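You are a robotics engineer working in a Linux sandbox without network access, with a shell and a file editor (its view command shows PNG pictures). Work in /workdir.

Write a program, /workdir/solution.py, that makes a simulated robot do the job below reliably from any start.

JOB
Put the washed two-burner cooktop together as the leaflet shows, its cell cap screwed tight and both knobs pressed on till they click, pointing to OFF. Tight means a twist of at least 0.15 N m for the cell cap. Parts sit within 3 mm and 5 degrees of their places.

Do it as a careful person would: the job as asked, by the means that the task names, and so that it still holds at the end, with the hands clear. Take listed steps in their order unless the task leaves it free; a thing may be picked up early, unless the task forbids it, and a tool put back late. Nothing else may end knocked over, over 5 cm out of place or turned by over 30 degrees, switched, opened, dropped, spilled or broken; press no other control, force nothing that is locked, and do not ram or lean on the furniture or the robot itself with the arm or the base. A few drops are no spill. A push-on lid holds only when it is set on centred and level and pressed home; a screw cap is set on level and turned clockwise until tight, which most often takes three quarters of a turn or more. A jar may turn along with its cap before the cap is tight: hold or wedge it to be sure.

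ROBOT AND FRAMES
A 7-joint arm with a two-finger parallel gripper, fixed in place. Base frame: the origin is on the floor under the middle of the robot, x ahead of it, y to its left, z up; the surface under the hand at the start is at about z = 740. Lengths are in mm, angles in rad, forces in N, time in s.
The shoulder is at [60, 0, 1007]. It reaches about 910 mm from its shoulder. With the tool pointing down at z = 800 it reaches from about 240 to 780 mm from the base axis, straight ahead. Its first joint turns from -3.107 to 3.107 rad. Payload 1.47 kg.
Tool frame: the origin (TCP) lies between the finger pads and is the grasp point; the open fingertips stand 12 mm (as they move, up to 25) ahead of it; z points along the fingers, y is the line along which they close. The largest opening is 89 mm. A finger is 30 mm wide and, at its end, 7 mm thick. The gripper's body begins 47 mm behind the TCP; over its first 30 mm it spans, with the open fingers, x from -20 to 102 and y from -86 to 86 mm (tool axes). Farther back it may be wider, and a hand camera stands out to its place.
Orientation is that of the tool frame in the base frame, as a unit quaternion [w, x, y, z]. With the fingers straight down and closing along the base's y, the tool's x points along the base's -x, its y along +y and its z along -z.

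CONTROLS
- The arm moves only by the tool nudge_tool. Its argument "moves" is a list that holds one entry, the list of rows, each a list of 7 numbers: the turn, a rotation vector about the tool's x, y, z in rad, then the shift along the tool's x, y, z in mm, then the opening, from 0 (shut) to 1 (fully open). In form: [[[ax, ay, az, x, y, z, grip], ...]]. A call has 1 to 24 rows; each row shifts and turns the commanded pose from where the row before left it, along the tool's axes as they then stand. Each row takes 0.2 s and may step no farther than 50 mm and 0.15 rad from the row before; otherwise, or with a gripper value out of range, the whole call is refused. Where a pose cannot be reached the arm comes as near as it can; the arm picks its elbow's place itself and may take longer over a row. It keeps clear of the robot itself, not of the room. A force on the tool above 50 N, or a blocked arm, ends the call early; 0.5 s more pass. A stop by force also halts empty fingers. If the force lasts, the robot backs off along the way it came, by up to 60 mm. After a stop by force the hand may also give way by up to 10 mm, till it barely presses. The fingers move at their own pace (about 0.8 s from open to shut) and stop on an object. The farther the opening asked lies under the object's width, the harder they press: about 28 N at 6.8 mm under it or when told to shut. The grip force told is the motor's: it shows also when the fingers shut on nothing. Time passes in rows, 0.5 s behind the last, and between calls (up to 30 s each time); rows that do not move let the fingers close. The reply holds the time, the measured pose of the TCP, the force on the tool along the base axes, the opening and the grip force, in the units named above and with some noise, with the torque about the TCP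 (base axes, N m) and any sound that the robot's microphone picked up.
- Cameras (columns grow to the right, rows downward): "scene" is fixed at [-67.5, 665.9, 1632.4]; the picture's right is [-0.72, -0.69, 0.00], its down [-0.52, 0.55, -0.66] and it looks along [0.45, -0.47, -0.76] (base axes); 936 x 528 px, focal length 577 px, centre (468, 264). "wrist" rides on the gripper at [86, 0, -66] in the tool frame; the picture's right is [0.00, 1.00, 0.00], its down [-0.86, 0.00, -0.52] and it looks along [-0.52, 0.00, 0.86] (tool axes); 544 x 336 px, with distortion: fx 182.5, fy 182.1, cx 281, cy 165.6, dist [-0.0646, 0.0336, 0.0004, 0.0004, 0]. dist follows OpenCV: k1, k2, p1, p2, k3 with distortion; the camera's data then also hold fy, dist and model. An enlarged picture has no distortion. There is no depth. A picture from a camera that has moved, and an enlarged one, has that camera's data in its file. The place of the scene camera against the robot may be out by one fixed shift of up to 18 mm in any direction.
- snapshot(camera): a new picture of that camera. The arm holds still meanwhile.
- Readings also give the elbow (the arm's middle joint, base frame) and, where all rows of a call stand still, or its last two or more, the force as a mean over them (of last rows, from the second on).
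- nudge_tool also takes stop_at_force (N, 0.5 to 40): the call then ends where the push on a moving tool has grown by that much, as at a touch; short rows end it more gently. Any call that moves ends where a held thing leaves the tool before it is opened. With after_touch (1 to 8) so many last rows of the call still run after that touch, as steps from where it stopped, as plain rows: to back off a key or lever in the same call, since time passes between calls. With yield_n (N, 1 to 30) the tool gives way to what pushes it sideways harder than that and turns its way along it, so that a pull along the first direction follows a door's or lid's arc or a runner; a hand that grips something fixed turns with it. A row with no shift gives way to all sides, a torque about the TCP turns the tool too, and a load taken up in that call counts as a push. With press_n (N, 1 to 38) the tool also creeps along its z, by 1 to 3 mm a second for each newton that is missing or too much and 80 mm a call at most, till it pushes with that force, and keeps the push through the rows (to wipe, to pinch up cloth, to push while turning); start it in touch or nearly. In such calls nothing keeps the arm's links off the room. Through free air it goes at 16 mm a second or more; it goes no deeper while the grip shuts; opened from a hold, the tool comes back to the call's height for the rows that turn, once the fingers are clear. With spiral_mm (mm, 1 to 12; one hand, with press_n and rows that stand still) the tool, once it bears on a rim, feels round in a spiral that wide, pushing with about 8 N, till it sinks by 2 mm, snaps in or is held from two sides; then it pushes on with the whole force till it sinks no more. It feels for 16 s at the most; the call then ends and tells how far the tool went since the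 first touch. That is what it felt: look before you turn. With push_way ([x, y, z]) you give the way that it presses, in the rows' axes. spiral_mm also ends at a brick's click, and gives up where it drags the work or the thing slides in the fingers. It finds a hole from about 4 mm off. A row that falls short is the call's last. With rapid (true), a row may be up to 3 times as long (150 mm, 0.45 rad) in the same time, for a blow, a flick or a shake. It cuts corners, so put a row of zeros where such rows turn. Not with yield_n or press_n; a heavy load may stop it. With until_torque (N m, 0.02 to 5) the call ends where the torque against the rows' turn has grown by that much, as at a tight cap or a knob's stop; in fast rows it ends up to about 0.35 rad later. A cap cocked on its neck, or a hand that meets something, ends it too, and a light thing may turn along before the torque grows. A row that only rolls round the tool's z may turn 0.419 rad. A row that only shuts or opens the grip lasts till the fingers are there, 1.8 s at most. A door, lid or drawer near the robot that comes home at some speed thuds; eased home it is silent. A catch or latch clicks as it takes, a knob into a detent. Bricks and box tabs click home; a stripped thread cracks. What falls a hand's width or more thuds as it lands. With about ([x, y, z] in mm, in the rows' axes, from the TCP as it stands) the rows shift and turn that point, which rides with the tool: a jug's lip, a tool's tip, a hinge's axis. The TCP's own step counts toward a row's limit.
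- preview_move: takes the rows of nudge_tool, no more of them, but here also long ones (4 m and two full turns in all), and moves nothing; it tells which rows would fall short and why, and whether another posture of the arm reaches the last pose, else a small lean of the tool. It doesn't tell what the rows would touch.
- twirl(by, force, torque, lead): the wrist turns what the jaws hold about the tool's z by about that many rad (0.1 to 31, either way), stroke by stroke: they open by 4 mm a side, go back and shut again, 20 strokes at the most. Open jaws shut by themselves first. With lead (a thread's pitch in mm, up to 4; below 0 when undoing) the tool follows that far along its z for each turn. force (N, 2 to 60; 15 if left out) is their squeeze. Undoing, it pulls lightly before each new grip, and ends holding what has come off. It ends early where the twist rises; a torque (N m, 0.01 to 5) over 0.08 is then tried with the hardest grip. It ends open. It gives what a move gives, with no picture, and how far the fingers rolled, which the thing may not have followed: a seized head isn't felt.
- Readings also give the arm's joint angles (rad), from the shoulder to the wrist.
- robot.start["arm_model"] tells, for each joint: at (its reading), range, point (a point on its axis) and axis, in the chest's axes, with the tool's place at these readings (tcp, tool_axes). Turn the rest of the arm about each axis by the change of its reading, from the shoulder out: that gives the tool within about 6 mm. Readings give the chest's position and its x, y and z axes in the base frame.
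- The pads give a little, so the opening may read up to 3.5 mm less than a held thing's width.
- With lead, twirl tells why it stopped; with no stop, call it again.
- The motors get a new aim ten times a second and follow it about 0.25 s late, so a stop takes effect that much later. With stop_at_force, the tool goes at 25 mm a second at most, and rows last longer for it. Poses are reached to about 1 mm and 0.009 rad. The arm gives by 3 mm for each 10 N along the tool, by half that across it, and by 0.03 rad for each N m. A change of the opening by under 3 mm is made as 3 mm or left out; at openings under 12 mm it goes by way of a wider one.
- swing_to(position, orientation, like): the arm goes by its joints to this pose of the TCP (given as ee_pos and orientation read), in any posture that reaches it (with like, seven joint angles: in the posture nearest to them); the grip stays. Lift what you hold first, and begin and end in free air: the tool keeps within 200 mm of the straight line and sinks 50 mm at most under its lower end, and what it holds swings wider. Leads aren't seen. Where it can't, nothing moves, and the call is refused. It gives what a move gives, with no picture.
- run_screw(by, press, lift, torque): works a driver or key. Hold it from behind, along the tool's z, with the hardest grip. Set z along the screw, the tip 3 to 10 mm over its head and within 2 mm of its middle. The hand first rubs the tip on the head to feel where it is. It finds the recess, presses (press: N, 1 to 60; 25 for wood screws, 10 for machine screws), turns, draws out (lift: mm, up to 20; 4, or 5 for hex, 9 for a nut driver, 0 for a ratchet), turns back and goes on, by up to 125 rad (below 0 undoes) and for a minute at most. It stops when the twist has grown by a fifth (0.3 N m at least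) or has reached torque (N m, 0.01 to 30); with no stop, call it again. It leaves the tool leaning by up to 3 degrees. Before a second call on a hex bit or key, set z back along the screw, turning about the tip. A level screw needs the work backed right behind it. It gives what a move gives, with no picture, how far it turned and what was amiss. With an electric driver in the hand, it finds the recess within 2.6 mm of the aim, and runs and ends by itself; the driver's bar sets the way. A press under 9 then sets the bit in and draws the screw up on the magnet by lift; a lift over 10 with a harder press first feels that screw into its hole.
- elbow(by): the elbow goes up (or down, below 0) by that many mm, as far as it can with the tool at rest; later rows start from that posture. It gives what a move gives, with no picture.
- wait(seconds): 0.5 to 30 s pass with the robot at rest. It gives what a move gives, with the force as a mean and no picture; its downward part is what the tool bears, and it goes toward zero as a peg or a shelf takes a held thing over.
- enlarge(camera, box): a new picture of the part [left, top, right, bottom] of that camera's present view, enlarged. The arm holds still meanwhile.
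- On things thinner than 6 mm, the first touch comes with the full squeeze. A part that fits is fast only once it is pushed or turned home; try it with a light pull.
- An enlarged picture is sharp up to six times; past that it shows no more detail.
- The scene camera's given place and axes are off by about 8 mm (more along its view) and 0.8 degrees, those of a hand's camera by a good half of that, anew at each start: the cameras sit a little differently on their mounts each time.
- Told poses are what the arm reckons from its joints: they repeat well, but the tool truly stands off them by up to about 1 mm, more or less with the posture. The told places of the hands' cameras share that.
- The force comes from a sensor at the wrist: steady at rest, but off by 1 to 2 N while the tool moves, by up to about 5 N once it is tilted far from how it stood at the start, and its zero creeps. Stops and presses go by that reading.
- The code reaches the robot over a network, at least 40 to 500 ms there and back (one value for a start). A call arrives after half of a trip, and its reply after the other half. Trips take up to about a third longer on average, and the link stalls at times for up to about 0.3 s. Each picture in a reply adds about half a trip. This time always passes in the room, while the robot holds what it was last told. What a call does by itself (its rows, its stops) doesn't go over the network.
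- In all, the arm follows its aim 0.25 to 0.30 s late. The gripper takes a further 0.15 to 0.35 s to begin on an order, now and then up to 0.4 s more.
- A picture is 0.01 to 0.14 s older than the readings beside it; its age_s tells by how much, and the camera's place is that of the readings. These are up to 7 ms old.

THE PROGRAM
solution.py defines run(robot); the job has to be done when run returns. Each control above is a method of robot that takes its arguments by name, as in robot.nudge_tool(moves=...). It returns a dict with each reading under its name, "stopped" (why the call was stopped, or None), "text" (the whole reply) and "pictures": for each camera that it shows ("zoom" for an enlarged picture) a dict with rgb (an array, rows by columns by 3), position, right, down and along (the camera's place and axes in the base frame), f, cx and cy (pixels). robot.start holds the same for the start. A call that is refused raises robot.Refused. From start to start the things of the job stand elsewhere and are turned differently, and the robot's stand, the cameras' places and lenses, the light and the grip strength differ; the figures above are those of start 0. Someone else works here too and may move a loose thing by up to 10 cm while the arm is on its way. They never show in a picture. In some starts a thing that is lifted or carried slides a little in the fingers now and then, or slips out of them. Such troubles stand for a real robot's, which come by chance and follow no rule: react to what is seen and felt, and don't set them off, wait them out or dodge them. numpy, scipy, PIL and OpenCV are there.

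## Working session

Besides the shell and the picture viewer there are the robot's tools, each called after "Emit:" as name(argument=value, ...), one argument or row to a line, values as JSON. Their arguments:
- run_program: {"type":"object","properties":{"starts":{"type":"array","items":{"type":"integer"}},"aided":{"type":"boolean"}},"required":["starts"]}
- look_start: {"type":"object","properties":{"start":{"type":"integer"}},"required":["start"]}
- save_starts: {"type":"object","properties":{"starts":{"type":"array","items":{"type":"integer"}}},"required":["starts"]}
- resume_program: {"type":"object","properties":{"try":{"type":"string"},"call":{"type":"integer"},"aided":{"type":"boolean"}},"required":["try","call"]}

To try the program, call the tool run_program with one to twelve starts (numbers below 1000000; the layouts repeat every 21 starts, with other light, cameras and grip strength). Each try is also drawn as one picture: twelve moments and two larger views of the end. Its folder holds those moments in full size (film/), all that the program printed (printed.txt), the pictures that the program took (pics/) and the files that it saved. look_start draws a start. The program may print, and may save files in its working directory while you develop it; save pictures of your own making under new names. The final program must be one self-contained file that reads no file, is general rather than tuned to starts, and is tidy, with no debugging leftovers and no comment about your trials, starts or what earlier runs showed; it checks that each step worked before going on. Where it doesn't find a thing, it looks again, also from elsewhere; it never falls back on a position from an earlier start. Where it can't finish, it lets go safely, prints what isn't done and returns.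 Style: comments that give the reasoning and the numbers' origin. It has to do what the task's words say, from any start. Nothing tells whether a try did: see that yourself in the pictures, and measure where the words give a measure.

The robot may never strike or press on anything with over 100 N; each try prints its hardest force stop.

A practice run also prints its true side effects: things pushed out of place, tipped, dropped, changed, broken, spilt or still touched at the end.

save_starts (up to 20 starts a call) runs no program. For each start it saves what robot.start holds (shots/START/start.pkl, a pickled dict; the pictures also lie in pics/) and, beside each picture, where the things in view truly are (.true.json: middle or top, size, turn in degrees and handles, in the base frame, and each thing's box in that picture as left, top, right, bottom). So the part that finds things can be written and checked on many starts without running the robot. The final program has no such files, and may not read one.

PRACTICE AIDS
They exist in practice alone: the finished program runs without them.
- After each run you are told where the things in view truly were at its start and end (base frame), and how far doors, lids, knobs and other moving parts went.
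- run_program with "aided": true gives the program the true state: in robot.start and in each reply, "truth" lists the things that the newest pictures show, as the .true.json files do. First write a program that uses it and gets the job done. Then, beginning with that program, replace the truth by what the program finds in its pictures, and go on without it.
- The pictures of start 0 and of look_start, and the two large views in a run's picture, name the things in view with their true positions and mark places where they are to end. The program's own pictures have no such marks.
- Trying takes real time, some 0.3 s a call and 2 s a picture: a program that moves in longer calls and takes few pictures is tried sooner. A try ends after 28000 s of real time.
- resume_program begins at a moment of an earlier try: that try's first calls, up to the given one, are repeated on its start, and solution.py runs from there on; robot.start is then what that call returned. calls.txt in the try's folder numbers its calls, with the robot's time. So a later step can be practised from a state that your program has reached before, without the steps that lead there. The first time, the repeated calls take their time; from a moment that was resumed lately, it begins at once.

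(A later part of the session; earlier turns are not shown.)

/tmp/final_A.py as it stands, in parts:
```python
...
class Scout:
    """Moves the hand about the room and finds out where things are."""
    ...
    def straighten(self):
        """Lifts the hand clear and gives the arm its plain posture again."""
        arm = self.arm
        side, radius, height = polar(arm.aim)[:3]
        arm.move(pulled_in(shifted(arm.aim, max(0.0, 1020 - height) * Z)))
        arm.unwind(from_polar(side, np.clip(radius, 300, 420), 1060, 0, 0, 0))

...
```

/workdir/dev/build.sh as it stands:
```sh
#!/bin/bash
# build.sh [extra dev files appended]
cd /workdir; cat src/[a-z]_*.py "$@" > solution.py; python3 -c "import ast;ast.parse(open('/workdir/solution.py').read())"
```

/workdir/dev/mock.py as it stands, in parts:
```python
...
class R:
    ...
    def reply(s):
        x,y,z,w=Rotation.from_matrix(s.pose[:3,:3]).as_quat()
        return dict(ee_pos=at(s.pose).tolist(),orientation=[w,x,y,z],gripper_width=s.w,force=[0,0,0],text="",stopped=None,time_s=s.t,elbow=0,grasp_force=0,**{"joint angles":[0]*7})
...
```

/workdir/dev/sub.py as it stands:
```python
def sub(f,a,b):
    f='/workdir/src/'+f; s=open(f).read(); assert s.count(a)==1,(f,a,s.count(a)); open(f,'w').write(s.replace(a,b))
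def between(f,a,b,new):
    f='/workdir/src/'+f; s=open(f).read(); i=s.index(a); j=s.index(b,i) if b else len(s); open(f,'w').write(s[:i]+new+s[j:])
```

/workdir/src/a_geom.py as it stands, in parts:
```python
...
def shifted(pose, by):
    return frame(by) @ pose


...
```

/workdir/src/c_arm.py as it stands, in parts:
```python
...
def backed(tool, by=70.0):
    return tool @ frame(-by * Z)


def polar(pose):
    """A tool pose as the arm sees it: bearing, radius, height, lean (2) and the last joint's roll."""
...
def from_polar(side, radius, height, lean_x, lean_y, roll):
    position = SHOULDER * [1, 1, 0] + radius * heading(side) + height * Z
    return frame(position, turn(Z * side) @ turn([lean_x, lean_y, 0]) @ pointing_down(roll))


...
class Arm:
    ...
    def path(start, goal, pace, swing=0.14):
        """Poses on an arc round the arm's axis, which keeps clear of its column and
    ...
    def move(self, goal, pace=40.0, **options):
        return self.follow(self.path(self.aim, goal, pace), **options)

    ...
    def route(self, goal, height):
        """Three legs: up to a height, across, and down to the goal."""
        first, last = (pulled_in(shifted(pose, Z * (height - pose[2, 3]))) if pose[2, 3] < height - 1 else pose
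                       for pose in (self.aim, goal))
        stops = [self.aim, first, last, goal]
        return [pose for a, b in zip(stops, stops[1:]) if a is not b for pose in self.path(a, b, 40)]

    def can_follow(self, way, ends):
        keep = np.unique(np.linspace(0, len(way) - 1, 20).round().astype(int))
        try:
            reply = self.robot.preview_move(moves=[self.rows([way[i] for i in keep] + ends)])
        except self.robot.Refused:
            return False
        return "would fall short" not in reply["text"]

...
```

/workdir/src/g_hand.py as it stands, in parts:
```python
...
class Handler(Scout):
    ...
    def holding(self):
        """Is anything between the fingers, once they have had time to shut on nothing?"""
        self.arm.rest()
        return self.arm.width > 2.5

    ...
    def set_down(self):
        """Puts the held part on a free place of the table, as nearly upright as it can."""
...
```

```bash
cd /workdir && cat dev/t_topple.py; cat /tmp/cfg.py; cat dev/story.py
```

```text
import os
_Job = Job
CAP = 1700
class Job(_Job):
    """Practice only: lets parts fall on purpose, to try the recovery."""
    def __init__(self, robot):
        super().__init__(robot)
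        self.rng = np.random.default_rng(int(robot.start["pictures"]["wrist"]["rgb"].sum()) + SALT)
        self.t0 = _time.time(); self.drops = 0; self.hem = ''; self.testing = False
        self.mode = 'A' if self.rng.random() < SHARE_A else 'B'
        self.report("NOTE mode", self.mode, os.getcwd())
    def travel(self, goal):
        if _time.time() - self.t0 > CAP: self.report("NOTE time cap"); raise KeyboardInterrupt
        super().travel(goal)
    def convey(self, goal, gap=15.0):
        part, grasp = self.load
        if self.mode == 'B' and grasp.final and goal[2, 3] > DECK_Z and self.drops < 5 and self.rng.random() < 0.35:
            arm = self.arm; follow = arm.follow
            def cut(poses, **o):
                arm.follow = follow
                near = [i for i, p in enumerate(poses) if p[2, 3] > poses[0][2, 3] + 30]
                n = int(self.rng.choice(near)) if near else len(poses) // 2
                if not follow(poses[:n + 1], **o): return False
                arm.grip(grasp.opening); arm.move(backed(arm.aim, 45)); arm.grip(0); self.drops += 1
                self.report("NOTE dropped", part.kind, at(poses[n] @ grasp.held))
                grasp.held = frame(45 * Z) @ grasp.held
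                return False
            arm.follow = cut
        super().convey(goal, gap)
    def topple(self, part):
        arm = self.arm
        want = 1.8 if part.kind != 'cell' else 1.3; lean0 = -0.7
        global grasps_for
        keep = grasps_for; f = FITTINGS[part.kind]
        yaws = bearing(at(part.pose)) - yaw_of(part.pose) + np.arange(-10, 11) * 0.25
        w = 38 if part.kind == 'knob' else f.width
        tip = 1.5 if part.kind == 'knob' else f.tip
        grasps_for = lambda p: [(0, pinch(w, tip, f.gap, y, s * 0.75)) for y in yaws for s in (1, -1)]
        try: self.pick(part)
        finally: grasps_for = keep
        grasp = self.load[1]; tool = np.linalg.inv(grasp.held); hinge = tool[:3, 1] * [1, 1, 0]
        options = []
        for (cost, place), yaw, s in itertools.product(self.free_places(part), np.arange(20) * np.pi / 10, (1, -1)):
            rest = frame((0, 0, 0), turn(hinge * s * want))
            low = min(carry(rest, part.shape.skin)[:, 2].min(), carry(rest @ tool, hand_points(grasp.opening))[:, 2].min())
            options.append((cost, grasp, place @ upright((0, 0, 6 - low), yaw) @ rest))
        _, pose = self.choose(part, options)
        if pose is None: self.set_down(); return
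        _Job.convey(self, shifted(pose, 15 * Z)); arm.move(grasp.tool(pose), 5, stop_at_force=5)
        self.let_go(pose); part.doubtful = True; self.hem = ''
        self.report("NOTE toppled", part.kind, at(pose), tilt_of(pose))
    def install(self, step):
        if self.mode == 'B': return super().install(step)
        part = max(self.find(step[0]), key=lambda p: self.room.parts.index(p))
        global grasps_for
        keep = grasps_for; hem, self.hem = self.hem, ''
        if hem: self.report("NOTE hemmed", hem)
        if hem: grasps_for = lambda p: keep(p) if p is not part else [(c, g) for c, g in keep(p) if g.lying is not None and hem == 'shift']
        try: self.pick(part)
        finally: grasps_for = keep
        if self.load[1].final:
            self.report("NOTE RECOVERED", part.kind, self.check_hold())
            self.set_down(); self.done[step] = part, part.pose
        else: self.set_down()
    def review(self):
        if self.mode == 'B': super().review()
    def assemble(self):
        global STEPS
        if self.mode == 'B': return super().assemble()
        for kind in self.rng.permutation(KINDS):
            kind = str(kind); STEPS = [(kind, 'holder')]; self.done = {}; self.tried = []
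            try:
                for p in self.room.parts[:]:
                    if p.doubtful and p in self.room.parts: self.take_stock(p)
                self.topple(self.find(kind)[0])
                super().assemble()
            except Missing as e:
                self.report("NOTE FAILED", kind, e)
                return
            except Trouble as e:
                self.report("NOTE FAILED", kind, e); self.recover()
SALT = 2; SHARE_A = 1.0
KINDS = ["cap", "large cup", "small cup", "knob"]
import sys,glob,re
for a in sys.argv[1:]:
  for d in sorted(glob.glob('/workdir/runs/'+a)):
    print('==',d.split('/')[-1])
    for l in open(d+'/log.txt').read().split('\n'):
        w=l.split(' ')
        if len(w)<2: continue
        if w[1] in('TROUBLE','NOTE','locate','set') or w[0] in('real','Traceback') or 'Error' in l or (w[1]=='chosen' and ' False ' in l and float(w[-2])>30):
            l=re.sub(r'\(stopped in row \d+: (.{25}).*\)',r'(\1)',l); l=re.sub(r'(\d\.\d)\d',r'\1',l) if w[1] in('TROUBLE','NOTE') else l
            l=re.sub(r' +',' ',l).replace('was held up or lost on its way','held up')
            if w[1]=='locate': l=re.sub(r' \[[^\]]*\] \[v',' [v',l)
            if w[1]=='set': l=l[:l.rindex('[')]
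            print(l[:130])
```

```bash
cd /workdir && cat > /tmp/cfg.py <<'EOF'
SALT = 5; SHARE_A = 0.5
KINDS = ["cell", "cap", "large cup", "small cup", "knob", "large ring", "small cover"]
EOF
dev/build.sh dev/t_debug.py dev/t_topple.py /tmp/cfg.py
```

```text
(no output)
```

Emit:
run_program(
  starts=[40,42,44,46,48,50],
)

```text
start 40: the program ran to its end; ended at 1777 s after 871 calls; force stops 0; side effects: none; picture: runs/036_start40/film.png
truly, at the start (base frame, mm): drip ring middle [613.0, 493.0, 748.0], turned 86.0 degrees; large burner cup middle [305.0, -5.0, 756.0], turned -86.0 degrees; large flame ring middle [328.0, -113.0, 748.0], turned 6.0 degrees; large flame cover middle [358.0, -302.0, 747.0], turned -90.0 degrees; pot stand middle [342.0, 426.0, 773.0], turned 164.0 degrees; drip ring middle [708.0, -410.0, 748.0], turned 95.0 degrees; small burner cup middle [374.0, 229.0, 756.0], turned 25.0 degrees; small flame ring middle [330.0, -194.0, 748.0], turned 101.0 degrees; small flame cover middle [510.0, 345.0, 747.0], turned 40.0 degrees; pot stand middle [419.0, -447.0, 773.0], turned -170.0 degrees; igniter cell middle [461.0, 579.0, 765.0], turned 17.0 degrees; control knob middle [386.0, 592.0, 753.0], turned -75.0 degrees; control knob middle [295.0, -632.0, 753.0], turned -159.0 degrees; cell cap middle [464.0, -592.0, 751.0], turned 140.0 degrees; two-burner cooktop middle [565.0, -15.0, 786.0], turned -90.0 degrees
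truly, at the end (base frame, mm): drip ring middle [613.0, 493.0, 748.0], turned 86.0 degrees; large burner cup middle [352.0, 18.0, 756.0], turned 142.0 degrees; large flame ring middle [321.0, -103.0, 748.0], turned 6.0 degrees; large flame cover middle [358.0, -302.0, 747.0], turned -90.0 degrees; pot stand middle [342.0, 426.0, 773.0], turned 164.0 degrees; drip ring middle [708.0, -410.0, 748.0], turned 95.0 degrees; small burner cup middle [324.0, 211.0, 756.0], turned 6.0 degrees; small flame ring middle [330.0, -194.0, 748.0], turned 101.0 degrees; small flame cover middle [494.0, 361.0, 747.0], turned 124.0 degrees; pot stand middle [419.0, -447.0, 773.0], turned -170.0 degrees; igniter cell middle [478.0, 459.0, 765.0], turned 54.0 degrees; control knob middle [424.0, 585.0, 753.0], turned 18.0 degrees; control knob middle [295.0, -632.0, 753.0], turned -159.0 degrees; cell cap middle [532.0, -355.0, 751.0], turned -166.0 degrees; two-burner cooktop middle [565.0, -15.0, 786.0], turned -90.0 degrees
Trying again: the small cover is not between the fingers.
The cooktop is put together.

start 42: the program ran to its end; ended at 1577 s after 828 calls; force stops 0; side effects: none; picture: runs/036_start42/film.png
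truly, at the start (base frame, mm): drip ring middle [729.0, 407.0, 748.0], turned -65.0 degrees; large burner cup middle [366.0, -81.0, 756.0], turned -90.0 degrees; large flame ring middle [313.0, 102.0, 748.0], turned 168.0 degrees; large flame cover middle [317.0, -269.0, 747.0], turned 58.0 degrees; pot stand middle [418.0, 418.0, 773.0], turned -59.0 degrees; drip ring middle [733.0, -420.0, 748.0], turned -4.0 degrees; small burner cup middle [297.0, -8.0, 756.0], turned -62.0 degrees; small flame ring middle [336.0, -154.0, 748.0], turned 164.0 degrees; small flame cover middle [352.0, 216.0, 747.0], turned 142.0 degrees; pot stand middle [380.0, -466.0, 773.0], turned 25.0 degrees; igniter cell middle [375.0, 610.0, 765.0], turned 107.0 degrees; control knob middle [515.0, 593.0, 753.0], turned 59.0 degrees; control knob middle [557.0, -433.0, 753.0], turned 34.0 degrees; cell cap middle [332.0, -645.0, 751.0], turned 59.0 degrees
truly, at the end (base frame, mm): drip ring middle [581.0, 150.0, 823.0], turned -67.0 degrees; large burner cup middle [580.0, 150.0, 833.0], turned -98.0 degrees; large flame ring middle [581.0, 150.0, 851.0], turned 61.0 degrees; large flame cover middle [582.0, 150.0, 861.0], turned 160.0 degrees; pot stand middle [580.0, 150.0, 848.0], turned -90.0 degrees; drip ring middle [581.0, -150.0, 823.0], turned 15.0 degrees; small burner cup middle [580.0, -149.0, 833.0], turned -41.0 degrees; small flame ring middle [581.0, -150.0, 851.0], turned -118.0 degrees; small flame cover middle [581.0, -150.0, 861.0], turned 103.0 degrees; pot stand middle [581.0, -150.0, 848.0], turned 0.0 degrees; control knob middle [457.0, -40.0, 829.0], turned -90.0 degrees; control knob middle [457.0, 40.0, 829.0], turned -91.0 degrees; cell cap middle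 [660.0, 0.0, 826.0], turned 130.0 degrees; two-burner cooktop middle [565.0, -15.0, 786.0], turned -90.0 degrees; leaflet middle [917.0, -4.0, 873.0], turned -89.0 degrees
Trying again: the drip ring has slipped out of the fingers.
Trying again: the drip ring has slipped out of the fingers.
Trying again: the drip ring does not sit on its seat.
Trying again: the large cup has slipped out of the fingers.
Trying again: the small cup has slipped out of the fingers.
Trying again: the small ring has slipped out of the fingers.
Trying again: the large cover did not come up with the fingers.
The cooktop is put together.

start 44: the program ran to its end; ended at 1526 s after 882 calls; force stops 0; side effects: none; picture: runs/036_start44/film.png
truly, at the start (base frame, mm): drip ring middle [645.0, 413.0, 748.0], turned 165.0 degrees; large burner cup middle [218.0, -8.0, 756.0], turned -180.0 degrees; large flame ring middle [310.0, 220.0, 748.0], turned 142.0 degrees; large flame cover middle [269.0, -210.0, 747.0], turned -176.0 degrees; pot stand middle [331.0, 423.0, 773.0], turned -42.0 degrees; drip ring middle [587.0, -459.0, 748.0], turned 171.0 degrees; small burner cup middle [312.0, 127.0, 756.0], turned 110.0 degrees; small flame ring middle [311.0, 5.0, 748.0], turned 26.0 degrees; small flame cover middle [213.0, 169.0, 747.0], turned 62.0 degrees; pot stand middle [355.0, -445.0, 773.0], turned -41.0 degrees; igniter cell middle [252.0, 632.0, 765.0], turned 46.0 degrees; control knob middle [336.0, 452.0, 753.0], turned -118.0 degrees; control knob middle [514.0, -623.0, 753.0], turned 77.0 degrees; cell cap middle [255.0, -615.0, 751.0], turned 158.0 degrees
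truly, at the end (base frame, mm): drip ring middle [645.0, 413.0, 748.0], turned 165.0 degrees; large burner cup middle [218.0, -8.0, 756.0], turned -180.0 degrees; large flame ring middle [276.0, 222.0, 748.0], turned -95.0 degrees; large flame cover middle [269.0, -210.0, 747.0], turned -176.0 degrees; pot stand middle [331.0, 423.0, 773.0], turned -42.0 degrees; drip ring middle [587.0, -459.0, 748.0], turned 171.0 degrees; small burner cup middle [264.0, 106.0, 756.0], turned -156.0 degrees; small flame ring middle [311.0, 5.0, 748.0], turned 26.0 degrees; small flame cover middle [293.0, -97.0, 747.0], turned 132.0 degrees; pot stand middle [355.0, -445.0, 773.0], turned -41.0 degrees; control knob middle [336.0, 452.0, 753.0], turned -118.0 degrees; control knob middle [283.0, -305.0, 753.0], turned -144.0 degrees; cell cap middle [255.0, -616.0, 751.0], turned -114.0 degrees; two-burner cooktop middle [515.0, -15.0, 786.0], turned -90.0 degrees
The cooktop is put together.

start 46: the program ran to its end; ended at 1444 s after 671 calls; force stops 0; side effects: none; picture: runs/036_start46/film.png
truly, at the start (base frame, mm): drip ring middle [746.0, 414.0, 748.0], turned 70.0 degrees; large burner cup middle [285.0, 39.0, 756.0], turned -147.0 degrees; large flame ring middle [207.0, 143.0, 748.0], turned 180.0 degrees; large flame cover middle [310.0, -244.0, 747.0], turned -112.0 degrees; pot stand middle [389.0, 451.0, 773.0], turned -91.0 degrees; drip ring middle [676.0, -456.0, 748.0], turned 134.0 degrees; small burner cup middle [257.0, -90.0, 756.0], turned -117.0 degrees; small flame ring middle [201.0, -169.0, 748.0], turned 79.0 degrees; small flame cover middle [317.0, 295.0, 747.0], turned -71.0 degrees; pot stand middle [330.0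, -452.0, 773.0], turned -47.0 degrees; igniter cell middle [274.0, 600.0, 765.0], turned -175.0 degrees; control knob middle [352.0, 617.0, 753.0], turned -123.0 degrees; control knob middle [397.0, -634.0, 753.0], turned 20.0 degrees; cell cap middle [256.0, -643.0, 751.0], turned 91.0 degrees; two-burner cooktop middle [515.0, -15.0, 786.0], turned -90.0 degrees
truly, at the end (base frame, mm): drip ring middle [530.0, 149.0, 823.0], turned -56.0 degrees; large burner cup middle [530.0, 151.0, 833.0], turned -121.0 degrees; large flame ring middle [530.0, 150.0, 851.0], turned -100.0 degrees; large flame cover middle [531.0, 150.0, 861.0], turned 60.0 degrees; pot stand middle [530.0, 150.0, 848.0], turned -90.0 degrees; drip ring middle [530.0, -150.0, 823.0], turned 156.0 degrees; small burner cup middle [530.0, -150.0, 833.0], turned -105.0 degrees; small flame ring middle [531.0, -150.0, 851.0], turned 113.0 degrees; small flame cover middle [531.0, -150.0, 861.0], turned 171.0 degrees; pot stand middle [531.0, -150.0, 848.0], turned 0.0 degrees; control knob middle [407.0, 40.0, 829.0], turned -90.0 degrees; control knob middle [407.0, -40.0, 829.0], turned -90.0 degrees; cell cap middle [610.0, 0.0, 826.0], turned 172.0 degrees; two-burner cooktop middle [515.0, -15.0, 786.0], turned -90.0 degrees; leaflet middle [797.0, -19.0, 873.0], turned -92.0 degrees
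Trying again: the cell has slipped out of the fingers.
Trying again: the drip ring has slipped out of the fingers.
Trying again: the drip ring has slipped out of the fingers.
Trying again: the drip ring does not sit on its seat.
The cooktop is put together.

start 48: the program ran to its end; ended at 1644 s after 1805 calls; force stops 0; side effects: none; picture: runs/036_start48/film.png
truly, at the start (base frame, mm): drip ring middle [667.0, 469.0, 748.0], turned -122.0 degrees; large burner cup middle [335.0, -65.0, 756.0], turned -139.0 degrees; large flame ring middle [354.0, 154.0, 748.0], turned -78.0 degrees; large flame cover middle [291.0, -276.0, 747.0], turned -109.0 degrees; pot stand middle [390.0, 430.0, 773.0], turned -45.0 degrees; drip ring middle [697.0, -490.0, 748.0], turned 103.0 degrees; small burner cup middle [308.0, 48.0, 756.0], turned -57.0 degrees; small flame ring middle [352.0, -163.0, 748.0], turned 95.0 degrees; small flame cover middle [354.0, 271.0, 747.0], turned -90.0 degrees; pot stand middle [386.0, -452.0, 773.0], turned 151.0 degrees; igniter cell middle [467.0, 626.0, 765.0], turned 55.0 degrees; control knob middle [395.0, 615.0, 753.0], turned -101.0 degrees; control knob middle [549.0, -413.0, 753.0], turned -103.0 degrees; cell cap middle [433.0, -617.0, 751.0], turned -83.0 degrees; two-burner cooktop middle [565.0, -15.0, 786.0], turned -90.0 degrees
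truly, at the end (base frame, mm): drip ring middle [667.0, 469.0, 748.0], turned -122.0 degrees; large burner cup middle [280.0, -25.0, 756.0], turned -139.0 degrees; large flame ring middle [330.0, 160.0, 748.0], turned 94.0 degrees; large flame cover middle [291.0, -276.0, 747.0], turned -109.0 degrees; pot stand middle [390.0, 430.0, 773.0], turned -45.0 degrees; drip ring middle [697.0, -490.0, 748.0], turned 103.0 degrees; small burner cup middle [354.0, 55.0, 756.0], turned 66.0 degrees; small flame ring middle [352.0, -163.0, 748.0], turned 95.0 degrees; small flame cover middle [393.0, 195.0, 747.0], turned 126.0 degrees; pot stand middle [386.0, -452.0, 773.0], turned 151.0 degrees; igniter cell middle [533.0, 542.0, 765.0], turned 59.0 degrees; control knob middle [395.0, 615.0, 753.0], turned -101.0 degrees; control knob middle [551.0, -413.0, 753.0], turned -108.0 degrees; cell cap middle [370.0, -307.0, 751.0], turned 68.0 degrees; two-burner cooktop middle [565.0, -15.0, 786.0], turned -90.0 degrees
Trying again: the small cover was held up on its way (out of reach).
Trying again: the hand cannot get to where the small cover has to go.
Trying again: the hand cannot get to where the small cover has to go.
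Trying again: the hand cannot get to where the small cover has to go.
Trying again: the hand cannot get to where the small cover has to go.
Trying again: the hand cannot get to where the small cover has to go.
Trying again: the hand cannot get to where the small cover has to go.
Trying again: the hand cannot get to where the small cover has to go.
Trying again: the hand cannot get to where the small cover has to go.
Trying again: the hand cannot get to where the small cover has to go.
Trying again: the hand cannot get to where the small cover has to go.
Trying again: the hand cannot get to where the small cover has to go.
Trying again: the hand cannot get to where the small cover has to go.
Trying again: the hand cannot get to where the small cover has to go.
Trying again: the hand cannot get to where the small cover has to go.
Stopped: the hand cannot get to where the small cover has to go. Not done: small cover on the holder.

start 50: the program ran to its end; ended at 1895 s after 911 calls; force stops 0; side effects: none; picture: runs/036_start50/film.png
truly, at the start (base frame, mm): drip ring middle [734.0, 449.0, 748.0], turned -147.0 degrees; large burner cup middle [305.0, -20.0, 756.0], turned 66.0 degrees; large flame ring middle [224.0, 157.0, 748.0], turned 175.0 degrees; large flame cover middle [306.0, -271.0, 747.0], turned -88.0 degrees; pot stand middle [377.0, 439.0, 773.0], turned -46.0 degrees; drip ring middle [597.0, -534.0, 748.0], turned -122.0 degrees; small burner cup middle [290.0, 74.0, 756.0], turned -110.0 degrees; small flame ring middle [281.0, -127.0, 748.0], turned 39.0 degrees; small flame cover middle [313.0, 235.0, 747.0], turned -49.0 degrees; pot stand middle [351.0, -456.0, 773.0], turned 148.0 degrees; igniter cell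 middle [209.0, 598.0, 765.0], turned 57.0 degrees; control knob middle [524.0, 633.0, 753.0], turned 28.0 degrees; control knob middle [410.0, -622.0, 753.0], turned 57.0 degrees; cell cap middle [251.0, -639.0, 751.0], turned -27.0 degrees; two-burner cooktop middle [515.0, -15.0, 786.0], turned -90.0 degrees
truly, at the end (base frame, mm): drip ring middle [530.0, 151.0, 823.0], turned -163.0 degrees; large burner cup middle [530.0, 151.0, 833.0], turned -161.0 degrees; large flame ring middle [530.0, 150.0, 851.0], turned 10.0 degrees; large flame cover middle [531.0, 150.0, 861.0], turned -6.0 degrees; pot stand middle [530.0, 150.0, 848.0], turned -90.0 degrees; drip ring middle [531.0, -150.0, 823.0], turned -99.0 degrees; small burner cup middle [530.0, -150.0, 833.0], turned -149.0 degrees; small flame ring middle [530.0, -150.0, 851.0], turned 51.0 degrees; small flame cover middle [530.0, -150.0, 861.0], turned -57.0 degrees; pot stand middle [531.0, -150.0, 848.0], turned 180.0 degrees; control knob middle [407.0, 40.0, 829.0], turned -90.0 degrees; control knob middle [407.0, -40.0, 829.0], turned -90.0 degrees; cell cap middle [610.0, 0.0, 826.0], turned 69.0 degrees; two-burner cooktop middle [515.0, -15.0, 786.0], turned -90.0 degrees
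Trying again: the cap has slipped out of the fingers.
Trying again: the large cup has slipped out of the fingers.
Trying again: the large cover has slipped out of the fingers.
Trying again: the large cover has slipped out of the fingers.
Trying again: the large cover has slipped out of the fingers.
Trying again: the large cover is not between the fingers.
Trying again: the small cover has slipped out of the fingers.
time cap
```

```bash
cd /workdir && python3 dev/story.py '036*'
```

```text
== 036_start40
0s NOTE mode A /workdir/runs/036_start40
209s NOTE toppled small cup [323.6 210.7 815.7] 1.8
238s locate small cup [398.32 177.66 755.67] 3.13 0.60 85.49 [v14]
238s chosen small cup [ 0.5 372.63 767.61 -0.65 -0.83 -0.66] False 131.26 1
268s chosen small cup [ 0.67 337.26 772.47 -0.59 0.33 1.06] False 142.59 1
294s set down [323.66 210.75 759.46] 1.45 0.00 [ 0.3 0.01 -1.55] 
328s locate small cup [330.49 207.61 756.96] 0.96 0.73 169.99 [v21]
355s chosen small cup [ 0.69 330.47 771.52 -0.55 -0.78 -0.62] False 143.88 1
370s set down [323.66 210.75 740.03] 0.00 0.00 [0.63 0.2 0.28] 
396s NOTE RECOVERED small cup True
410s set down [323.66 210.75 740.03] 0.00 0.00 [0.28 0.43 0.24] 
453s NOTE toppled cell [477.6 459.7 758.5] 1.3
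480s locate cell [488.59 447.53 752.65] 1.56 0.72 112.80 [v35]
503s chosen cell [ 0.81 620.1 774.1 1.02 -0.04 1.51] False 146.62 1
525s set down [477.66 459.75 741.33] 0.10 0.00 [-0.07 0.05 0.4 ] 
557s locate cell [477.12 458.84 764.77] 0.00 0.75 138.39 [v42]
580s NOTE RECOVERED cell True
595s set down [477.66 459.75 740.03] 0.00 0.00 [0.3 0.16 0.03] 
640s NOTE toppled knob [424.0 585.2 812.5] 1.8
679s locate knob [396.33 527.49 752.85] 2.13 0.68 101.82 [v52]
679s chosen knob [ 1. 627.08 765.46 0. -0. 0.04] False 80.14 1
728s chosen knob [ 1.01 691.29 767.21 0. 0.01 -0.6 ] False 65.90 1
744s set down [432.83 579.88 759.45] 2.13 0.00 [ 0.72 -0.1 0.28] 
784s locate knob [424.56 585.02 753.09] 2.13 0.74 107.05 [v59]
784s chosen knob [ 1.02 689.36 769.97 -0.45 0.01 1.56] False 48.12 1
852s set down [424.02 585.23 750.32] 0.60 0.00 [-0.2 -0.04 0.85] 
884s locate knob [424.52 585.63 752. ] 0.00 0.71 148.79 [v66]
925s NOTE RECOVERED knob True
940s set down [424.02 585.23 740.03] 0.00 0.00 [0.08 0.17 0.63] 
993s NOTE toppled large cup [351.4 17.4 815.9] 1.8
1023s locate large cup [380.26 -7.02 756.32] 0.00 0.79 160.80 [v76]
1047s NOTE RECOVERED large cup True
1064s set down [351.43 17.47 740.03] 0.00 0.00 [0.6 0.33 0.06] 
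1124s NOTE toppled small cover [335.8 116.5 813.1] 1.8
1156s locate small cover [338.16 127.18 762.93] 1.57 0.77 114.09 [v86]
1185s chosen small cover [ 0.42 291.41 765.72 -0.62 -0.84 -0.64] False 155.84 1
1204s set down [335.86 116.54 743.31] 0.05 2.87 [ 0.02 0.38 -0.09] 
1242s locate small cover [335.17 117.22 747.81] 0.00 0.83 83.18 [v93]
1259s TROUBLE the small cover is not between the fingers [336.6 117.9 769.8] 64.0
1287s locate small cover [285.3 40.09 747.61] 0.00 0.85 82.15 [v98]
1311s NOTE RECOVERED small cover True
1346s set down [493.24 360.67 740.03] 0.00 0.00 [ 0.31 -0.18 -0.12] 
1401s NOTE toppled cap [ 378.9 -611.6 811.4] 1.8
1430s locate cap [ 333.16 -603.87 749.23] 3.01 0.48 69.09 [v108]
1430s chosen cap [ -1.15 662.37 761.43 0. -0. 1.15] False 173.21 1
1466s chosen cap [ -1.09 689.65 766.28 -0.12 -0.01 -1.42] False 123.50 1
1483s set down [ 380.24 -610.93 764.37] 3.01 0.00 [0.5 0.21 0.08] 
1511s locate cap [ 380.01 -610.82 750.97] 3.14 0.65 155.81 [v115]
1511s chosen cap [ -1.09 683.17 770.01 0.24 -0.55 -2.73] False 98.29 1
1538s chosen cap [ -1.1 686.86 767.83 0.91 -0.4 1.16] False 157.23 1
1566s set down [ 378.98 -611.69 761.03] 1.55 0.00 [-0.36 0.07 -0.11] 
1601s locate cap [ 389.5 -609.71 759.94] 1.57 0.69 132.69 [v122]
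1601s chosen cap [ -1.08 693.05 770.59 0. 0. 1.13] False 34.64 1
1633s chosen cap [ -1.09 688.29 766.19 0.85 -0.57 0.98] False 157.59 1
1649s set down [ 378.98 -611.69 751.47] 0.55 0.47 [-0.13 -0.21 -0.27] 
1680s locate cap [ 372.51 -613.77 750.82] 0.00 0.76 117.48 [v129]
1705s NOTE RECOVERED cap True
1738s set down [ 532.24 -355.59 740.03] 0.00 0.00 [0.04 0.08 0.27] 
1769s NOTE FAILED large ring the large ring did not come up with the fingers
real 1650 cpu 353 {'low': 1068.7, 'j3': 1.154}
== 036_start42
0s NOTE mode B /workdir/runs/036_start42
224s NOTE spiral [-1.1 0.0 13.7 ] [0.6 0.2 0.7] stopped in row 3: it sank and bears again, or is held from two sides; 
398s NOTE dropped drip ring [639.3 225.1 846.8 ]
398s NOTE stop out of reach [627.4 220.8 918.6] [0. 0.1 0.1]
400s TROUBLE the drip ring has slipped out of the fingers [627.4 220.8 918.6] 0.0
426s locate drip ring [643.2 230.71 821.93] 0.00 0.78 739.15 [v24]
508s NOTE dropped drip ring [ 611.1 -184.9 846.8]
508s NOTE stop out of reach [ 601. -181. 918.8] [-0.1 0.2 -0.2]
511s TROUBLE the drip ring has slipped out of the fingers [ 601. -181. 918.8] 0.0
536s locate drip ring [ 612.53 -186.4 834.96] 0.19 0.79 749.89 [v34]
573s NOTE dropped drip ring [ 589.5 -161.1 848.4]
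573s NOTE stop out of reach [ 591.3 -164. 921.1] [ 0.2 0. -0.2]
593s TROUBLE the drip ring does not sit on its seat [ 585.1 -128.4 968.4] 88.8
619s locate drip ring [ 590.15 -163.32 837.12] 0.21 0.77 711.83 [v44]
692s NOTE dropped large cup [411.8 -57.5 828.8]
692s NOTE stop out of reach [411.7 -57.9 909.6] [ 0.1 0. -0.1]
694s TROUBLE the large cup has slipped out of the fingers [411.7 -57.9 909.6] 0.0
720s locate large cup [387.81 -55.23 760.33] 0.99 0.69 117.70 [v55]
757s chosen large cup [ -0.27 312.9 771.76 0.5 -0.46 -2.32] False 149.43 1
776s set down [365.91 -81.64 738.86] 0.00 0.00 [0.26 0.47 0.54] 
870s NOTE dropped small cup [ 445.0 -159.9 828.8]
870s NOTE stop out of reach [ 445.3 -159.1 915.8] [ 0.1 -0.3 -0.2]
872s TROUBLE the small cup has slipped out of the fingers [ 445.3 -159.1 915.8] 0.0
897s locate small cup [ 445.35 -159.66 830.54] 0.00 0.77 177.61 [v72]
958s NOTE spiral [-0.8 0.2 -0.7] [-0.3 -0.1 0.8] stopped in row 3: it sank and bears again, or is held from two sides; 
1026s NOTE stop stopped in row 4: the held thing left the tool; the commanded pose is [ 350.1 -144.4 788.7] [ 0.1 -0.3 -0.5]
1028s TROUBLE the small ring has slipped out of the fingers [ 350.1 -144.5 788.5] 0.0
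1054s locate small ring [ 339.37 -144.92 748. ] 0.00 0.82 233.36 [v89]
1121s TROUBLE the large cover did not come up with the fingers [ 317.1 -268.3 780.1] 76.4
1144s locate large cover [ 319.32 -268.47 747.15] 0.00 0.76 80.30 [v98]
1474s set down [432.84 403.77 738.86] 0.00 0.00 [ 0.27 0.2 -0.39] 
real 1438 cpu 191 {'low': 1040.0, 'j3': 1.323}
== 036_start44
0s NOTE mode A /workdir/runs/036_start44
171s NOTE stop stopped in row 7: the force on the tool changed by as much as was aske [331.8 67.4 794.6] [-0.7 -0.4 -0.3]
205s NOTE toppled small cover [292.8 -96.3 813.8] 1.8
232s locate small cup [313.2 124.94 755.95] 0.00 0.80 193.94 [v15]
260s locate small cover [286.95 -97.17 762.87] 1.57 0.73 99.60 [v18]
280s chosen small cover [ -0.42 246.59 765.98 0.84 -0.6 0.95] False 145.17 1
298s set down [292.83 -96.34 744.21] 0.10 3.30 [0.17 0. 0.1 ] 
325s locate small cover [292.36 -96.46 747.58] 0.00 0.86 86.65 [v25]
351s NOTE RECOVERED small cover True
362s set down [292.83 -96.34 740.14] 0.00 0.00 [-0.65 -0.44 -0.31] 
402s NOTE toppled cap [ 254.5 -615.1 813.2] 1.8
426s locate cap [ 211.22 -626.46 750.78] 3.14 0.66 157.33 [v35]
426s chosen cap [ -1.34 644.82 769.82 0.6 0.03 -1.51] False 97.81 1
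449s chosen cap [ -1.28 643.09 767.52 0.96 -0.26 1.3 ] False 52.89 1
469s set down [ 254.54 -615.14 761.13] 1.55 0.00 [-0.26 0.07 0.03] 
498s locate cap [ 265.82 -622.68 760.82] 1.57 0.68 127.83 [v42]
528s chosen cap [ -1.27 641.92 766.27 0.2 -1.01 0.2 ] False 145.50 1
541s set down [ 254.54 -615.14 746.56] 0.25 1.26 [ 0.29 -0.17 -0.71] 
564s locate cap [ 256.55 -619.14 750.87] 0.00 0.76 114.29 [v49]
586s NOTE RECOVERED cap True
598s set down [ 254.54 -615.14 740.14] 0.00 0.00 [ 0.09 -0.63 0.09] 
648s NOTE toppled cell [251.1 631.6 758.6] 1.3
671s locate cell [245.98 633.53 752.93] 1.55 0.68 101.46 [v59]
697s chosen cell [ 1.29 649.52 774.48 -0.71 -0.73 -0.77] False 145.98 1
715s set down [251.17 631.6 741.44] 0.10 0.00 [ 0.8 0.84 -0.16] 
740s locate cell [251.49 632.48 765.12] 0.00 0.75 136.23 [v66]
762s NOTE RECOVERED cell True
774s set down [251.17 631.6 740.14] 0.00 0.00 [-0.36 1.01 -0.42] 
812s NOTE toppled large ring [276.4 221.6 813.3] 1.8
835s locate large ring [251.24 238.75 748.26] 3.14 0.78 340.74 [v76]
835s chosen large ring [ 0.92 301.86 766.38 -0.96 -0.42 -1.16] False 99.94 1
859s chosen large ring [ 0.83 301.81 793.38 -0.7 -0.54 2.24] False 145.36 1
877s set down [276.46 221.61 787.64] 1.20 21.82 [ 0.25 -0.19 0.05] 
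908s locate large ring [229.12 246.8 749.18] 0.00 0.70 227.49 [v83]
930s NOTE RECOVERED large ring True
943s set down [276.46 221.61 740.14] 0.00 0.00 [ 0.48 0.2 -0.19] 
987s NOTE toppled knob [ 513.0 -622.7 812.8] 1.8
1024s locate knob [ 485.01 -597.78 753.22] 2.13 0.67 95.86 [v93]
1024s chosen knob [ -0.95 736.75 769.14 0.19 -0.23 0.69] False 79.46 1
1059s chosen knob [ -0.95 378.36 766.3 -0.23 -0.21 -0.91] False 120.33 1
1093s set down [ 290.96 -299.03 759.53] 2.13 0.00 [ 0.12 -0. 1.66] 
1131s locate knob [ 282.78 -303.91 753.28] 2.13 0.75 113.79 [v100]
1131s chosen knob [ -0.96 376.9 771.6 0.6 0.01 -1.55] False 47.62 1
1184s set down [ 282.57 -304.96 748.95] 0.45 1.02 [ 0.61 -0.02 -0.14] 
1210s locate knob [ 288.56 -304.91 751.97] 0.00 0.73 164.17 [v107]
1251s NOTE RECOVERED knob True
1265s set down [ 282.57 -304.96 740.14] 0.00 0.00 [ 0.28 -0.08 -1.15] 
1283s NOTE FAILED large cup the fingers did not get down to the large cup
1308s locate large cup [218.13 -8.12 756.24] 0.00 0.79 262.06 [v116]
1347s NOTE toppled small cup [301.9 120.9 816.6] 1.8
1375s locate small cup [315.46 92.34 757.78] 0.97 0.68 134.73 [v121]
1375s chosen small cup [ 0.34 267.22 765.83 0. 0. 2.54] False 49.80 1
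1425s set down [261.27 92.84 748.33] 0.97 0.00 [-0.14 -0.34 12.19] 
1452s locate small cup [283.03 61.05 758.45] 0.97 0.64 118.01 [v128]
1472s chosen small cup [ 0.51 223.72 772.32 -0.75 -0.63 -0.88] False 146.08 1
1486s set down [263.38 105.84 740.14] 0.00 0.00 [-0.05 0.83 0.04] 
1508s NOTE RECOVERED small cup True
1520s set down [263.38 105.84 740.14] 0.00 0.00 [ 0.31 0.38 -0.37] 
real 1485 cpu 325 {'low': 899.9, 'j3': 3.0}
== 036_start46
0s NOTE mode B /workdir/runs/036_start46
213s NOTE dropped cell [503.3 21.6 829.6]
213s NOTE stop out of reach [503.6 21.7 929. ] [-0.2 -0.3 0. ]
215s TROUBLE the cell has slipped out of the fingers [503.6 21.7 929. ] 0.0
241s locate cell [503.71 22.1 839.27] 0.00 0.79 150.34 [v14]
469s NOTE dropped drip ring [574.4 336.5 829.5]
469s NOTE stop out of reach [559.4 330.4 900.2] [ 0.2 -0.5 -0.5]
471s TROUBLE the drip ring has slipped out of the fingers [559.4 330.4 900.2] 0.0
495s locate drip ring [575.35 357.16 748.36] 0.00 0.86 875.85 [v28]
538s NOTE dropped drip ring [550.7 202.3 847.6 ]
538s NOTE stop out of reach [550.7 202.6 918.8] [-0.1 -0.5 0.3]
540s TROUBLE the drip ring has slipped out of the fingers [550.7 202.6 918.8] 0.0
567s locate drip ring [551.91 203.65 834.67] 0.16 0.80 762.58 [v34]
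601s NOTE dropped drip ring [538.8 170.7 848.1]
601s NOTE stop out of reach [539.4 171.9 921.2] [-0.1 -0.7 -0.1]
622s TROUBLE the drip ring does not sit on its seat [523.1 169.7 969.1] 88.7
648s locate drip ring [538.65 172.34 837.97] 0.21 0.75 688.56 [v43]
683s NOTE dropped drip ring [530.0 157.5 850.5]
683s NOTE stop out of reach [533.3 164.5 922.8] [ 0.4 -0.5 -0.1]
824s NOTE spiral [-0.6 0.4 -0.4] [ 0.1 -6.1 5.8] None
1337s set down [ 330.1 -453.22 739.61] 0.00 0.00 [ 0.26 -0.28 -1.24] 
real 1308 cpu 150 {'low': 1050.1, 'j3': 0.784}
== 036_start48
0s NOTE mode A /workdir/runs/036_start48
150s NOTE FAILED large cup the large cup is not where it was
176s locate large cup [280.22 -25.03 756.14] 0.00 0.80 283.14 [v13]
213s NOTE toppled large ring [331.1 159.7 813.3] 1.8
237s locate large ring [307.08 205.56 748.48] 3.13 0.73 302.12 [v18]
237s chosen large ring [ 0.72 315.69 766.61 -0.86 -0.6 -0.96] False 100.58 1
261s chosen large ring [ 0.56 306.85 793.36 -0.7 -0.54 2.23] False 148.27 1
278s set down [331.13 159.74 787.89] 1.20 22.57 [ 0.18 -0.12 0.52] 
308s locate large ring [282.38 170.69 748.74] 0.00 0.72 245.00 [v25]
330s NOTE RECOVERED large ring True
343s set down [331.13 159.74 739.55] 0.00 0.00 [-0.54 0.03 0.14] 
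388s NOTE toppled cap [ 432.2 -617.8 810.9] 1.8
412s locate cap [ 454.53 -597.09 750.41] 3.14 0.64 150.90 [v35]
412s chosen cap [ -1. 714.77 769.45 0.6 -0.07 -1.7 ] False 102.88 1
435s chosen cap [ -0.75 412.53 767.65 0.11 -0.98 0.11] False 153.67 1
474s set down [ 369.95 -284.94 760.41] 1.55 0.00 [-0.09 0.57 -0.09] 
482s NOTE reply stopped in row 1: the arm was blocked (arm near the robot's body); the commanded pose is n [318.8, -244.9, 852.6]
508s locate cap [ 380.18 -292.37 761.06] 1.58 0.57 64.61 [v42]
508s chosen cap [ -0.73 438.97 765.25 0. 0. -2.41] False 63.15 1
535s chosen cap [ -0.78 680.12 764.69 0.02 0.02 2.37] False 58.77 1
564s set down [ 547.93 -462.96 760.62] 1.58 0.00 [ 0.64 0.23 -0.13] 
593s locate cap [ 540.77 -471.57 760.86] 1.57 0.68 102.68 [v49]
614s chosen cap [ -0.75 412.02 765.77 0.31 -0.98 0.32] False 152.35 1
643s set down [ 369.95 -284.94 743.07] 0.10 1.43 [ 0.38 0.1 -0.29] 
673s locate cap [ 372.23 -285.39 750.72] 0.00 0.78 148.12 [v56]
695s NOTE RECOVERED cap True
706s set down [ 368.59 -307.45 739.55] 0.00 0.00 [ 0.26 -0.26 -0.16] 
751s NOTE toppled small cup [352.7 54.3 815.0] 1.8
776s locate small cup [350.22 53.34 756.08] 0.00 0.79 185.56 [v66]
798s NOTE RECOVERED small cup True
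809s set down [352.74 54.38 739.55] 0.00 0.00 [ 0.41 -0.16 0.03] 
866s NOTE toppled knob [370.4 -90.3 811.3] 1.8
908s locate knob [ 322. -102.64 753.51] 2.12 0.77 102.87 [v76]
908s chosen knob [ -0.36 279.5 770.35 -0.4 -0.2 2.04] False 51.31 1
952s chosen knob [ -0.31 317.54 765.64 0.85 -0.61 0.95] False 41.30 1
969s set down [370.41 -90.36 750.66] 0.60 0.84 [ 0.16 -0.21 0.33] 
997s locate knob [374.95 -88.86 753.27] 0.00 0.67 137.14 [v83]
1069s set down [ 549.42 -413.64 739.55] 0.00 0.00 [ 0.18 -0.77 -0.72] 
1089s NOTE RECOVERED knob True
1102s set down [ 549.42 -413.64 739.55] 0.00 0.00 [ 0.09 -0.33 -0.14] 
1149s NOTE toppled cell [532.4 540.5 758.0] 1.3
1174s locate cell [534.75 522.28 751.74] 1.56 0.68 98.47 [v97]
1174s chosen cell [ 0.82 698.81 770.06 0.64 -0.63 0.8 ] False 30.82 1
1200s chosen cell [ 0.83 707.83 774.37 0.54 -0.36 -2.15] False 147.19 1
1221s set down [532.45 540.54 739.55] 0.00 0.00 [ 0.07 0.92 -0.43] 
1243s NOTE RECOVERED cell True
1255s set down [532.45 540.54 739.55] 0.00 0.00 [ 0.6 0.28 -0.31] 
1288s NOTE toppled small cover [354.5 271.4 812.8] 1.8
1314s locate small cover [306.04 332.05 747.32] 3.11 0.71 130.79 [v111]
1314s chosen small cover [ 0.91 404.23 767.13 0.68 -0.8 0.71] False 106.64 1
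1342s chosen small cover [ 0.66 380.81 794.93 -0.85 -0.3 1.9 ] False 154.40 1
1348s NOTE stop out of reach [334.6 280.3 795.5] [-0.8 0.3 -1.3]
1358s NOTE stop out of reach [345.1 262.4 858.6] [-0.7 0.5 -0.9]
1362s TROUBLE the small cover was held up on its way (out of reach) [344.5 262. 873.2] 45.6
1366s TROUBLE the hand cannot get to where the small cover has to go [344.6 261.8 888.3] 45.6
1377s TROUBLE the hand cannot get to where the small cover has to go [344.2 262.7 891.4] 45.6
1388s TROUBLE the hand cannot get to where the small cover has to go [344.2 262.7 891.4] 45.6
1400s TROUBLE the hand cannot get to where the small cover has to go [344.2 262.7 891.4] 45.6
1414s TROUBLE the hand cannot get to where the small cover has to go [344.2 262.7 891.4] 45.6
1428s TROUBLE the hand cannot get to where the small cover has to go [344.3 262.7 891.4] 45.6
1443s TROUBLE the hand cannot get to where the small cover has to go [344.2 262.7 891.4] 45.6
1459s TROUBLE the hand cannot get to where the small cover has to go [344.2 262.7 891.4] 45.6
1476s TROUBLE the hand cannot get to where the small cover has to go [344.2 262.7 891.4] 45.6
1493s TROUBLE the hand cannot get to where the small cover has to go [344.3 262.7 891.4] 45.6
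1510s TROUBLE the hand cannot get to where the small cover has to go [344.2 262.7 891.4] 45.6
1529s TROUBLE the hand cannot get to where the small cover has to go [344.2 262.7 891.4] 45.6
1549s TROUBLE the hand cannot get to where the small cover has to go [344.2 262.7 891.4] 45.6
1571s TROUBLE the hand cannot get to where the small cover has to go [344.2 262.7 891.4] 45.6
1571s NOTE FAILED small cover the hand cannot get to where the small cover has to go
real 2074 cpu 403 {'low': 998.1, 'j3': 2.909}
== 036_start50
0s NOTE mode B /workdir/runs/036_start50
240s NOTE spiral [-2.3 0.1 14.5] [0.8 0. 0. ] stopped in row 3: it sank and bears again, or is held from two sides; 
304s NOTE dropped cap [ 604.7 -211.8 829.9 ]
304s NOTE stop out of reach [ 604. -212.2 900.4] [0. 0.1 0. ]
307s TROUBLE the cap has slipped out of the fingers [ 604. -212.2 900.4] 0.0
334s locate cap [ 604.77 -212.49 826.25] 0.00 0.70 120.83 [v19]
606s NOTE dropped large cup [453.0 8.1 829.9]
606s NOTE stop out of reach [451.9 7.9 911.5] [ 0. 0.3 -0.3]
608s TROUBLE the large cup has slipped out of the fingers [451.9 7.9 911.5] 0.0
635s locate large cup [453.09 8.64 831.04] 0.00 0.75 134.84 [v38]
892s NOTE dropped large cover [347.6 58.5 829.9 ]
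892s NOTE stop out of reach [347.1 58.6 901.6] [ 0.2 0. -0.1]
895s TROUBLE the large cover has slipped out of the fingers [347.1 58.6 901.6] 0.0
920s locate large cover [268.89 76.27 747.1 ] 3.13 0.74 195.97 [v62]
944s chosen large cover [ 0.31 219.08 765.92 1. -0.32 1.26] False 101.31 1
968s chosen large cover [ 0.39 217.18 796.4 -0.91 0.08 1.48] False 144.63 1
974s NOTE stop stopped in row 8: the held thing left the tool; the commanded pose is [267.5 70.8 815.4] [0.9 0.8 0.7]
975s TROUBLE the large cover has slipped out of the fingers [267.6 70.8 815.5] 0.0
1003s locate large cover [254.84 69.3 747.11] 3.14 0.73 190.96 [v71]
1026s chosen large cover [ 0.38 201.06 765.94 -0.88 -0.57 -0.99] False 100.71 1
1050s chosen large cover [ 0.26 210.46 796.45 0.86 -0.33 -1.94] False 145.18 1
1059s NOTE stop stopped in row 1: the force on the tool changed by as much as was aske [327.5 99.3 793.8] [-1.2 2.6 -1.2]
1091s set down [264.94 68.66 791.93] 1.20 27.26 [-0.02 -0.38 0.38] 
1123s locate small cover [313.24 235.34 747.37] 0.00 0.86 94.78 [v82]
1152s locate large cover [268.75 14.98 747.56] 0.00 0.77 90.38 [v85]
1194s NOTE dropped large cover [497.7 91.0 857.8]
1194s NOTE stop out of reach [497.7 91.3 930.2] [0.1 0.1 0.1]
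1196s TROUBLE the large cover has slipped out of the fingers [497.7 91.3 930.2] 0.0
1223s locate large cover [504.69 103.33 828.75] 0.27 0.69 81.82 [v90]
1250s TROUBLE the large cover is not between the fingers [510.4 113.6 847.6] 76.0
1276s locate large cover [504.74 103.22 828.49] 0.26 0.74 93.95 [v97]
1369s NOTE dropped small cover [313.9 -29.7 787.6 ]
1369s NOTE stop out of reach [313.6 -29.4 861.7] [0.1 0.1 0.1]
1371s TROUBLE the small cover has slipped out of the fingers [313.6 -29.4 861.7] 0.0
1397s locate small cover [269.36 26.46 747.13] 3.13 0.77 155.01 [v108]
1418s chosen small cover [ 0.18 212.18 766.94 -1.04 0.13 -1.69] False 104.82 1
1441s chosen small cover [ 0.38 234.03 791.64 -0.85 0.18 1.37] False 143.63 1
1461s set down [280.13 70.88 783.75] 1.20 24.60 [-0.35 0.11 0.41] 
1490s locate small cover [279.25 101.86 747.65] 0.00 0.83 84.21 [v118]
1721s set down [374.54 395.08 739.89] 0.00 0.00 [ 0.16 -0.07 0.22] 
1827s set down [ 345.83 -375.36 739.89] 0.00 0.00 [0.41 0.31 0.01] 
1892s NOTE time cap
real 1730 cpu 209 {'low': 1051.1, 'j3': 1.592}
```

```bash
cd /workdir && python3 - <<'EOF'
import sys; sys.path.insert(0,'dev')
from sub import *
between('h_job.py','''        arm = self.arm
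        if self.load and self.holding():''','''    def next_step''','''        arm = self.arm
        try:
            if self.load and self.holding():
                arm.move(shifted(arm.aim, 15 * Z), 5, stop_at_force=9)
                self.set_down()
            elif self.load:
                part, grasp = self.load
                part.pose = arm.pose @ grasp.held
                self.load, part.doubtful = None, True
        finally:  # also with the part still in hand: a wound-up arm may reach no place for it
            self.straighten()

''')
EOF
awk '$2>1340 && $2<1368 {printf "%s:%s:%s ", $1,$2,$4}' runs/036_start48/calls.txt
cat > /tmp/t48.py <<'EOF'


def run(robot):
    pics = robot.start.setdefault("pictures", {})
    pics.update(robot.snapshot(camera="wrist")["pictures"])
    s = Scout(robot); arm = s.arm; arm.opening = 0.0
    print(arm.reply["joint angles"], arm.reply["elbow"], polar(arm.pose).round(2))
    s.straighten()
    print(arm.reply["joint angles"], arm.reply["elbow"], polar(arm.pose).round(2), arm.width, arm.reply["stopped"])
    for p in ([0.66, 380.81, 794.93, -0.85, -0.3, 1.9], [0.9, 560, 795, 0.9, 0, 1.57], [-0.9, 560, 795, 0.9, 0, 1.57], [0.9, 500, 795, 0, -0.9, 0]):
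        tool = from_polar(*p)
        print(arm.can_follow(arm.route(backed(tool), 900), [tool]))
EOF
dev/build.sh /tmp/t48.py
```

```text
758:1340.6:nudge_tool 759:1341.7:wait 760:1341.7:enlarge 761:1342.8:preview_move 762:1342.8:preview_move 763:1345.7:nudge_tool 764:1346.7:elbow 765:1347.8:nudge_tool 766:1348.8:wait 767:1350.4:nudge_tool 768:1351.5:wait 769:1351.6:enlarge 770:1355.5:nudge_tool 771:1356.8:elbow 772:1357.8:nudge_tool 773:1358.9:wait 774:1360.5:nudge_tool 775:1361.7:wait 776:1361.7:enlarge 777:1363.4:wait 778:1365.0:nudge_tool 779:1366.1:wait 780:1366.2:enlarge 781:1367.2:preview_move 782:1367.2:preview_move 783:1367.3:preview_move 784:1367.4:preview_move 785:1367.5:preview_move 786:1367.6:preview_move 787:1367.7:preview_move 788:1367.8:preview_move 789:1367.8:preview_move 790:1367.9:preview_move 
```

Emit:
resume_program(
  try="036_start48",
  call=779,
)

```text
start 48: the program ran to its end; ended at 1369 s after 8 calls; force stops 0; side effects: hob cover small is still touched; picture: runs/037_start48/film.png
truly, at the start (base frame, mm): drip ring middle [667.0, 469.0, 748.0], turned -122.0 degrees; large burner cup middle [335.0, -65.0, 756.0], turned -139.0 degrees; large flame ring middle [354.0, 154.0, 748.0], turned -78.0 degrees; large flame cover middle [291.0, -276.0, 747.0], turned -109.0 degrees; pot stand middle [390.0, 430.0, 773.0], turned -45.0 degrees; drip ring middle [697.0, -490.0, 748.0], turned 103.0 degrees; small burner cup middle [308.0, 48.0, 756.0], turned -57.0 degrees; small flame ring middle [352.0, -163.0, 748.0], turned 95.0 degrees; small flame cover middle [354.0, 271.0, 747.0], turned -90.0 degrees; pot stand middle [386.0, -452.0, 773.0], turned 151.0 degrees; igniter cell middle [467.0, 626.0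, 765.0], turned 55.0 degrees; control knob middle [395.0, 615.0, 753.0], turned -101.0 degrees; control knob middle [549.0, -413.0, 753.0], turned -103.0 degrees; cell cap middle [433.0, -617.0, 751.0], turned -83.0 degrees; two-burner cooktop middle [565.0, -15.0, 786.0], turned -90.0 degrees
truly, at the end (base frame, mm): drip ring middle [667.0, 469.0, 748.0], turned -122.0 degrees; large burner cup middle [280.0, -25.0, 756.0], turned -139.0 degrees; large flame ring middle [330.0, 160.0, 748.0], turned 94.0 degrees; large flame cover middle [291.0, -276.0, 747.0], turned -109.0 degrees; pot stand middle [390.0, 430.0, 773.0], turned -45.0 degrees; drip ring middle [697.0, -490.0, 748.0], turned 103.0 degrees; small burner cup middle [354.0, 55.0, 756.0], turned 66.0 degrees; small flame ring middle [352.0, -163.0, 748.0], turned 95.0 degrees; small flame cover middle [360.0, 255.0, 877.0], turned 54.0 degrees; pot stand middle [386.0, -452.0, 773.0], turned 151.0 degrees; igniter cell middle [533.0, 542.0, 765.0], turned 59.0 degrees; control knob middle [395.0, 615.0, 753.0], turned -101.0 degrees; control knob middle [551.0, -413.0, 753.0], turned -108.0 degrees; cell cap middle [370.0, -307.0, 751.0], turned 68.0 degrees; two-burner cooktop middle [565.0, -15.0, 786.0], turned -90.0 degrees
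[3.051, 0.66, -2.0, 2.824, 0.419, 0.286, -1.573] [-97.1, 62.1, 1251.9] [ 7.4000e-01  3.8669e+02  8.8820e+02 -3.6000e-01 -4.6000e-01  1.5100e+00]
[3.06, 0.668, -2.014, 2.817, 0.428, 0.311, -1.564] [-98.8, 60.9, 1250.8] [ 7.5000e-01  3.8688e+02  8.9190e+02 -3.5000e-01 -4.6000e-01  1.4900e+00] 45.6 None
False
False
False
False
```

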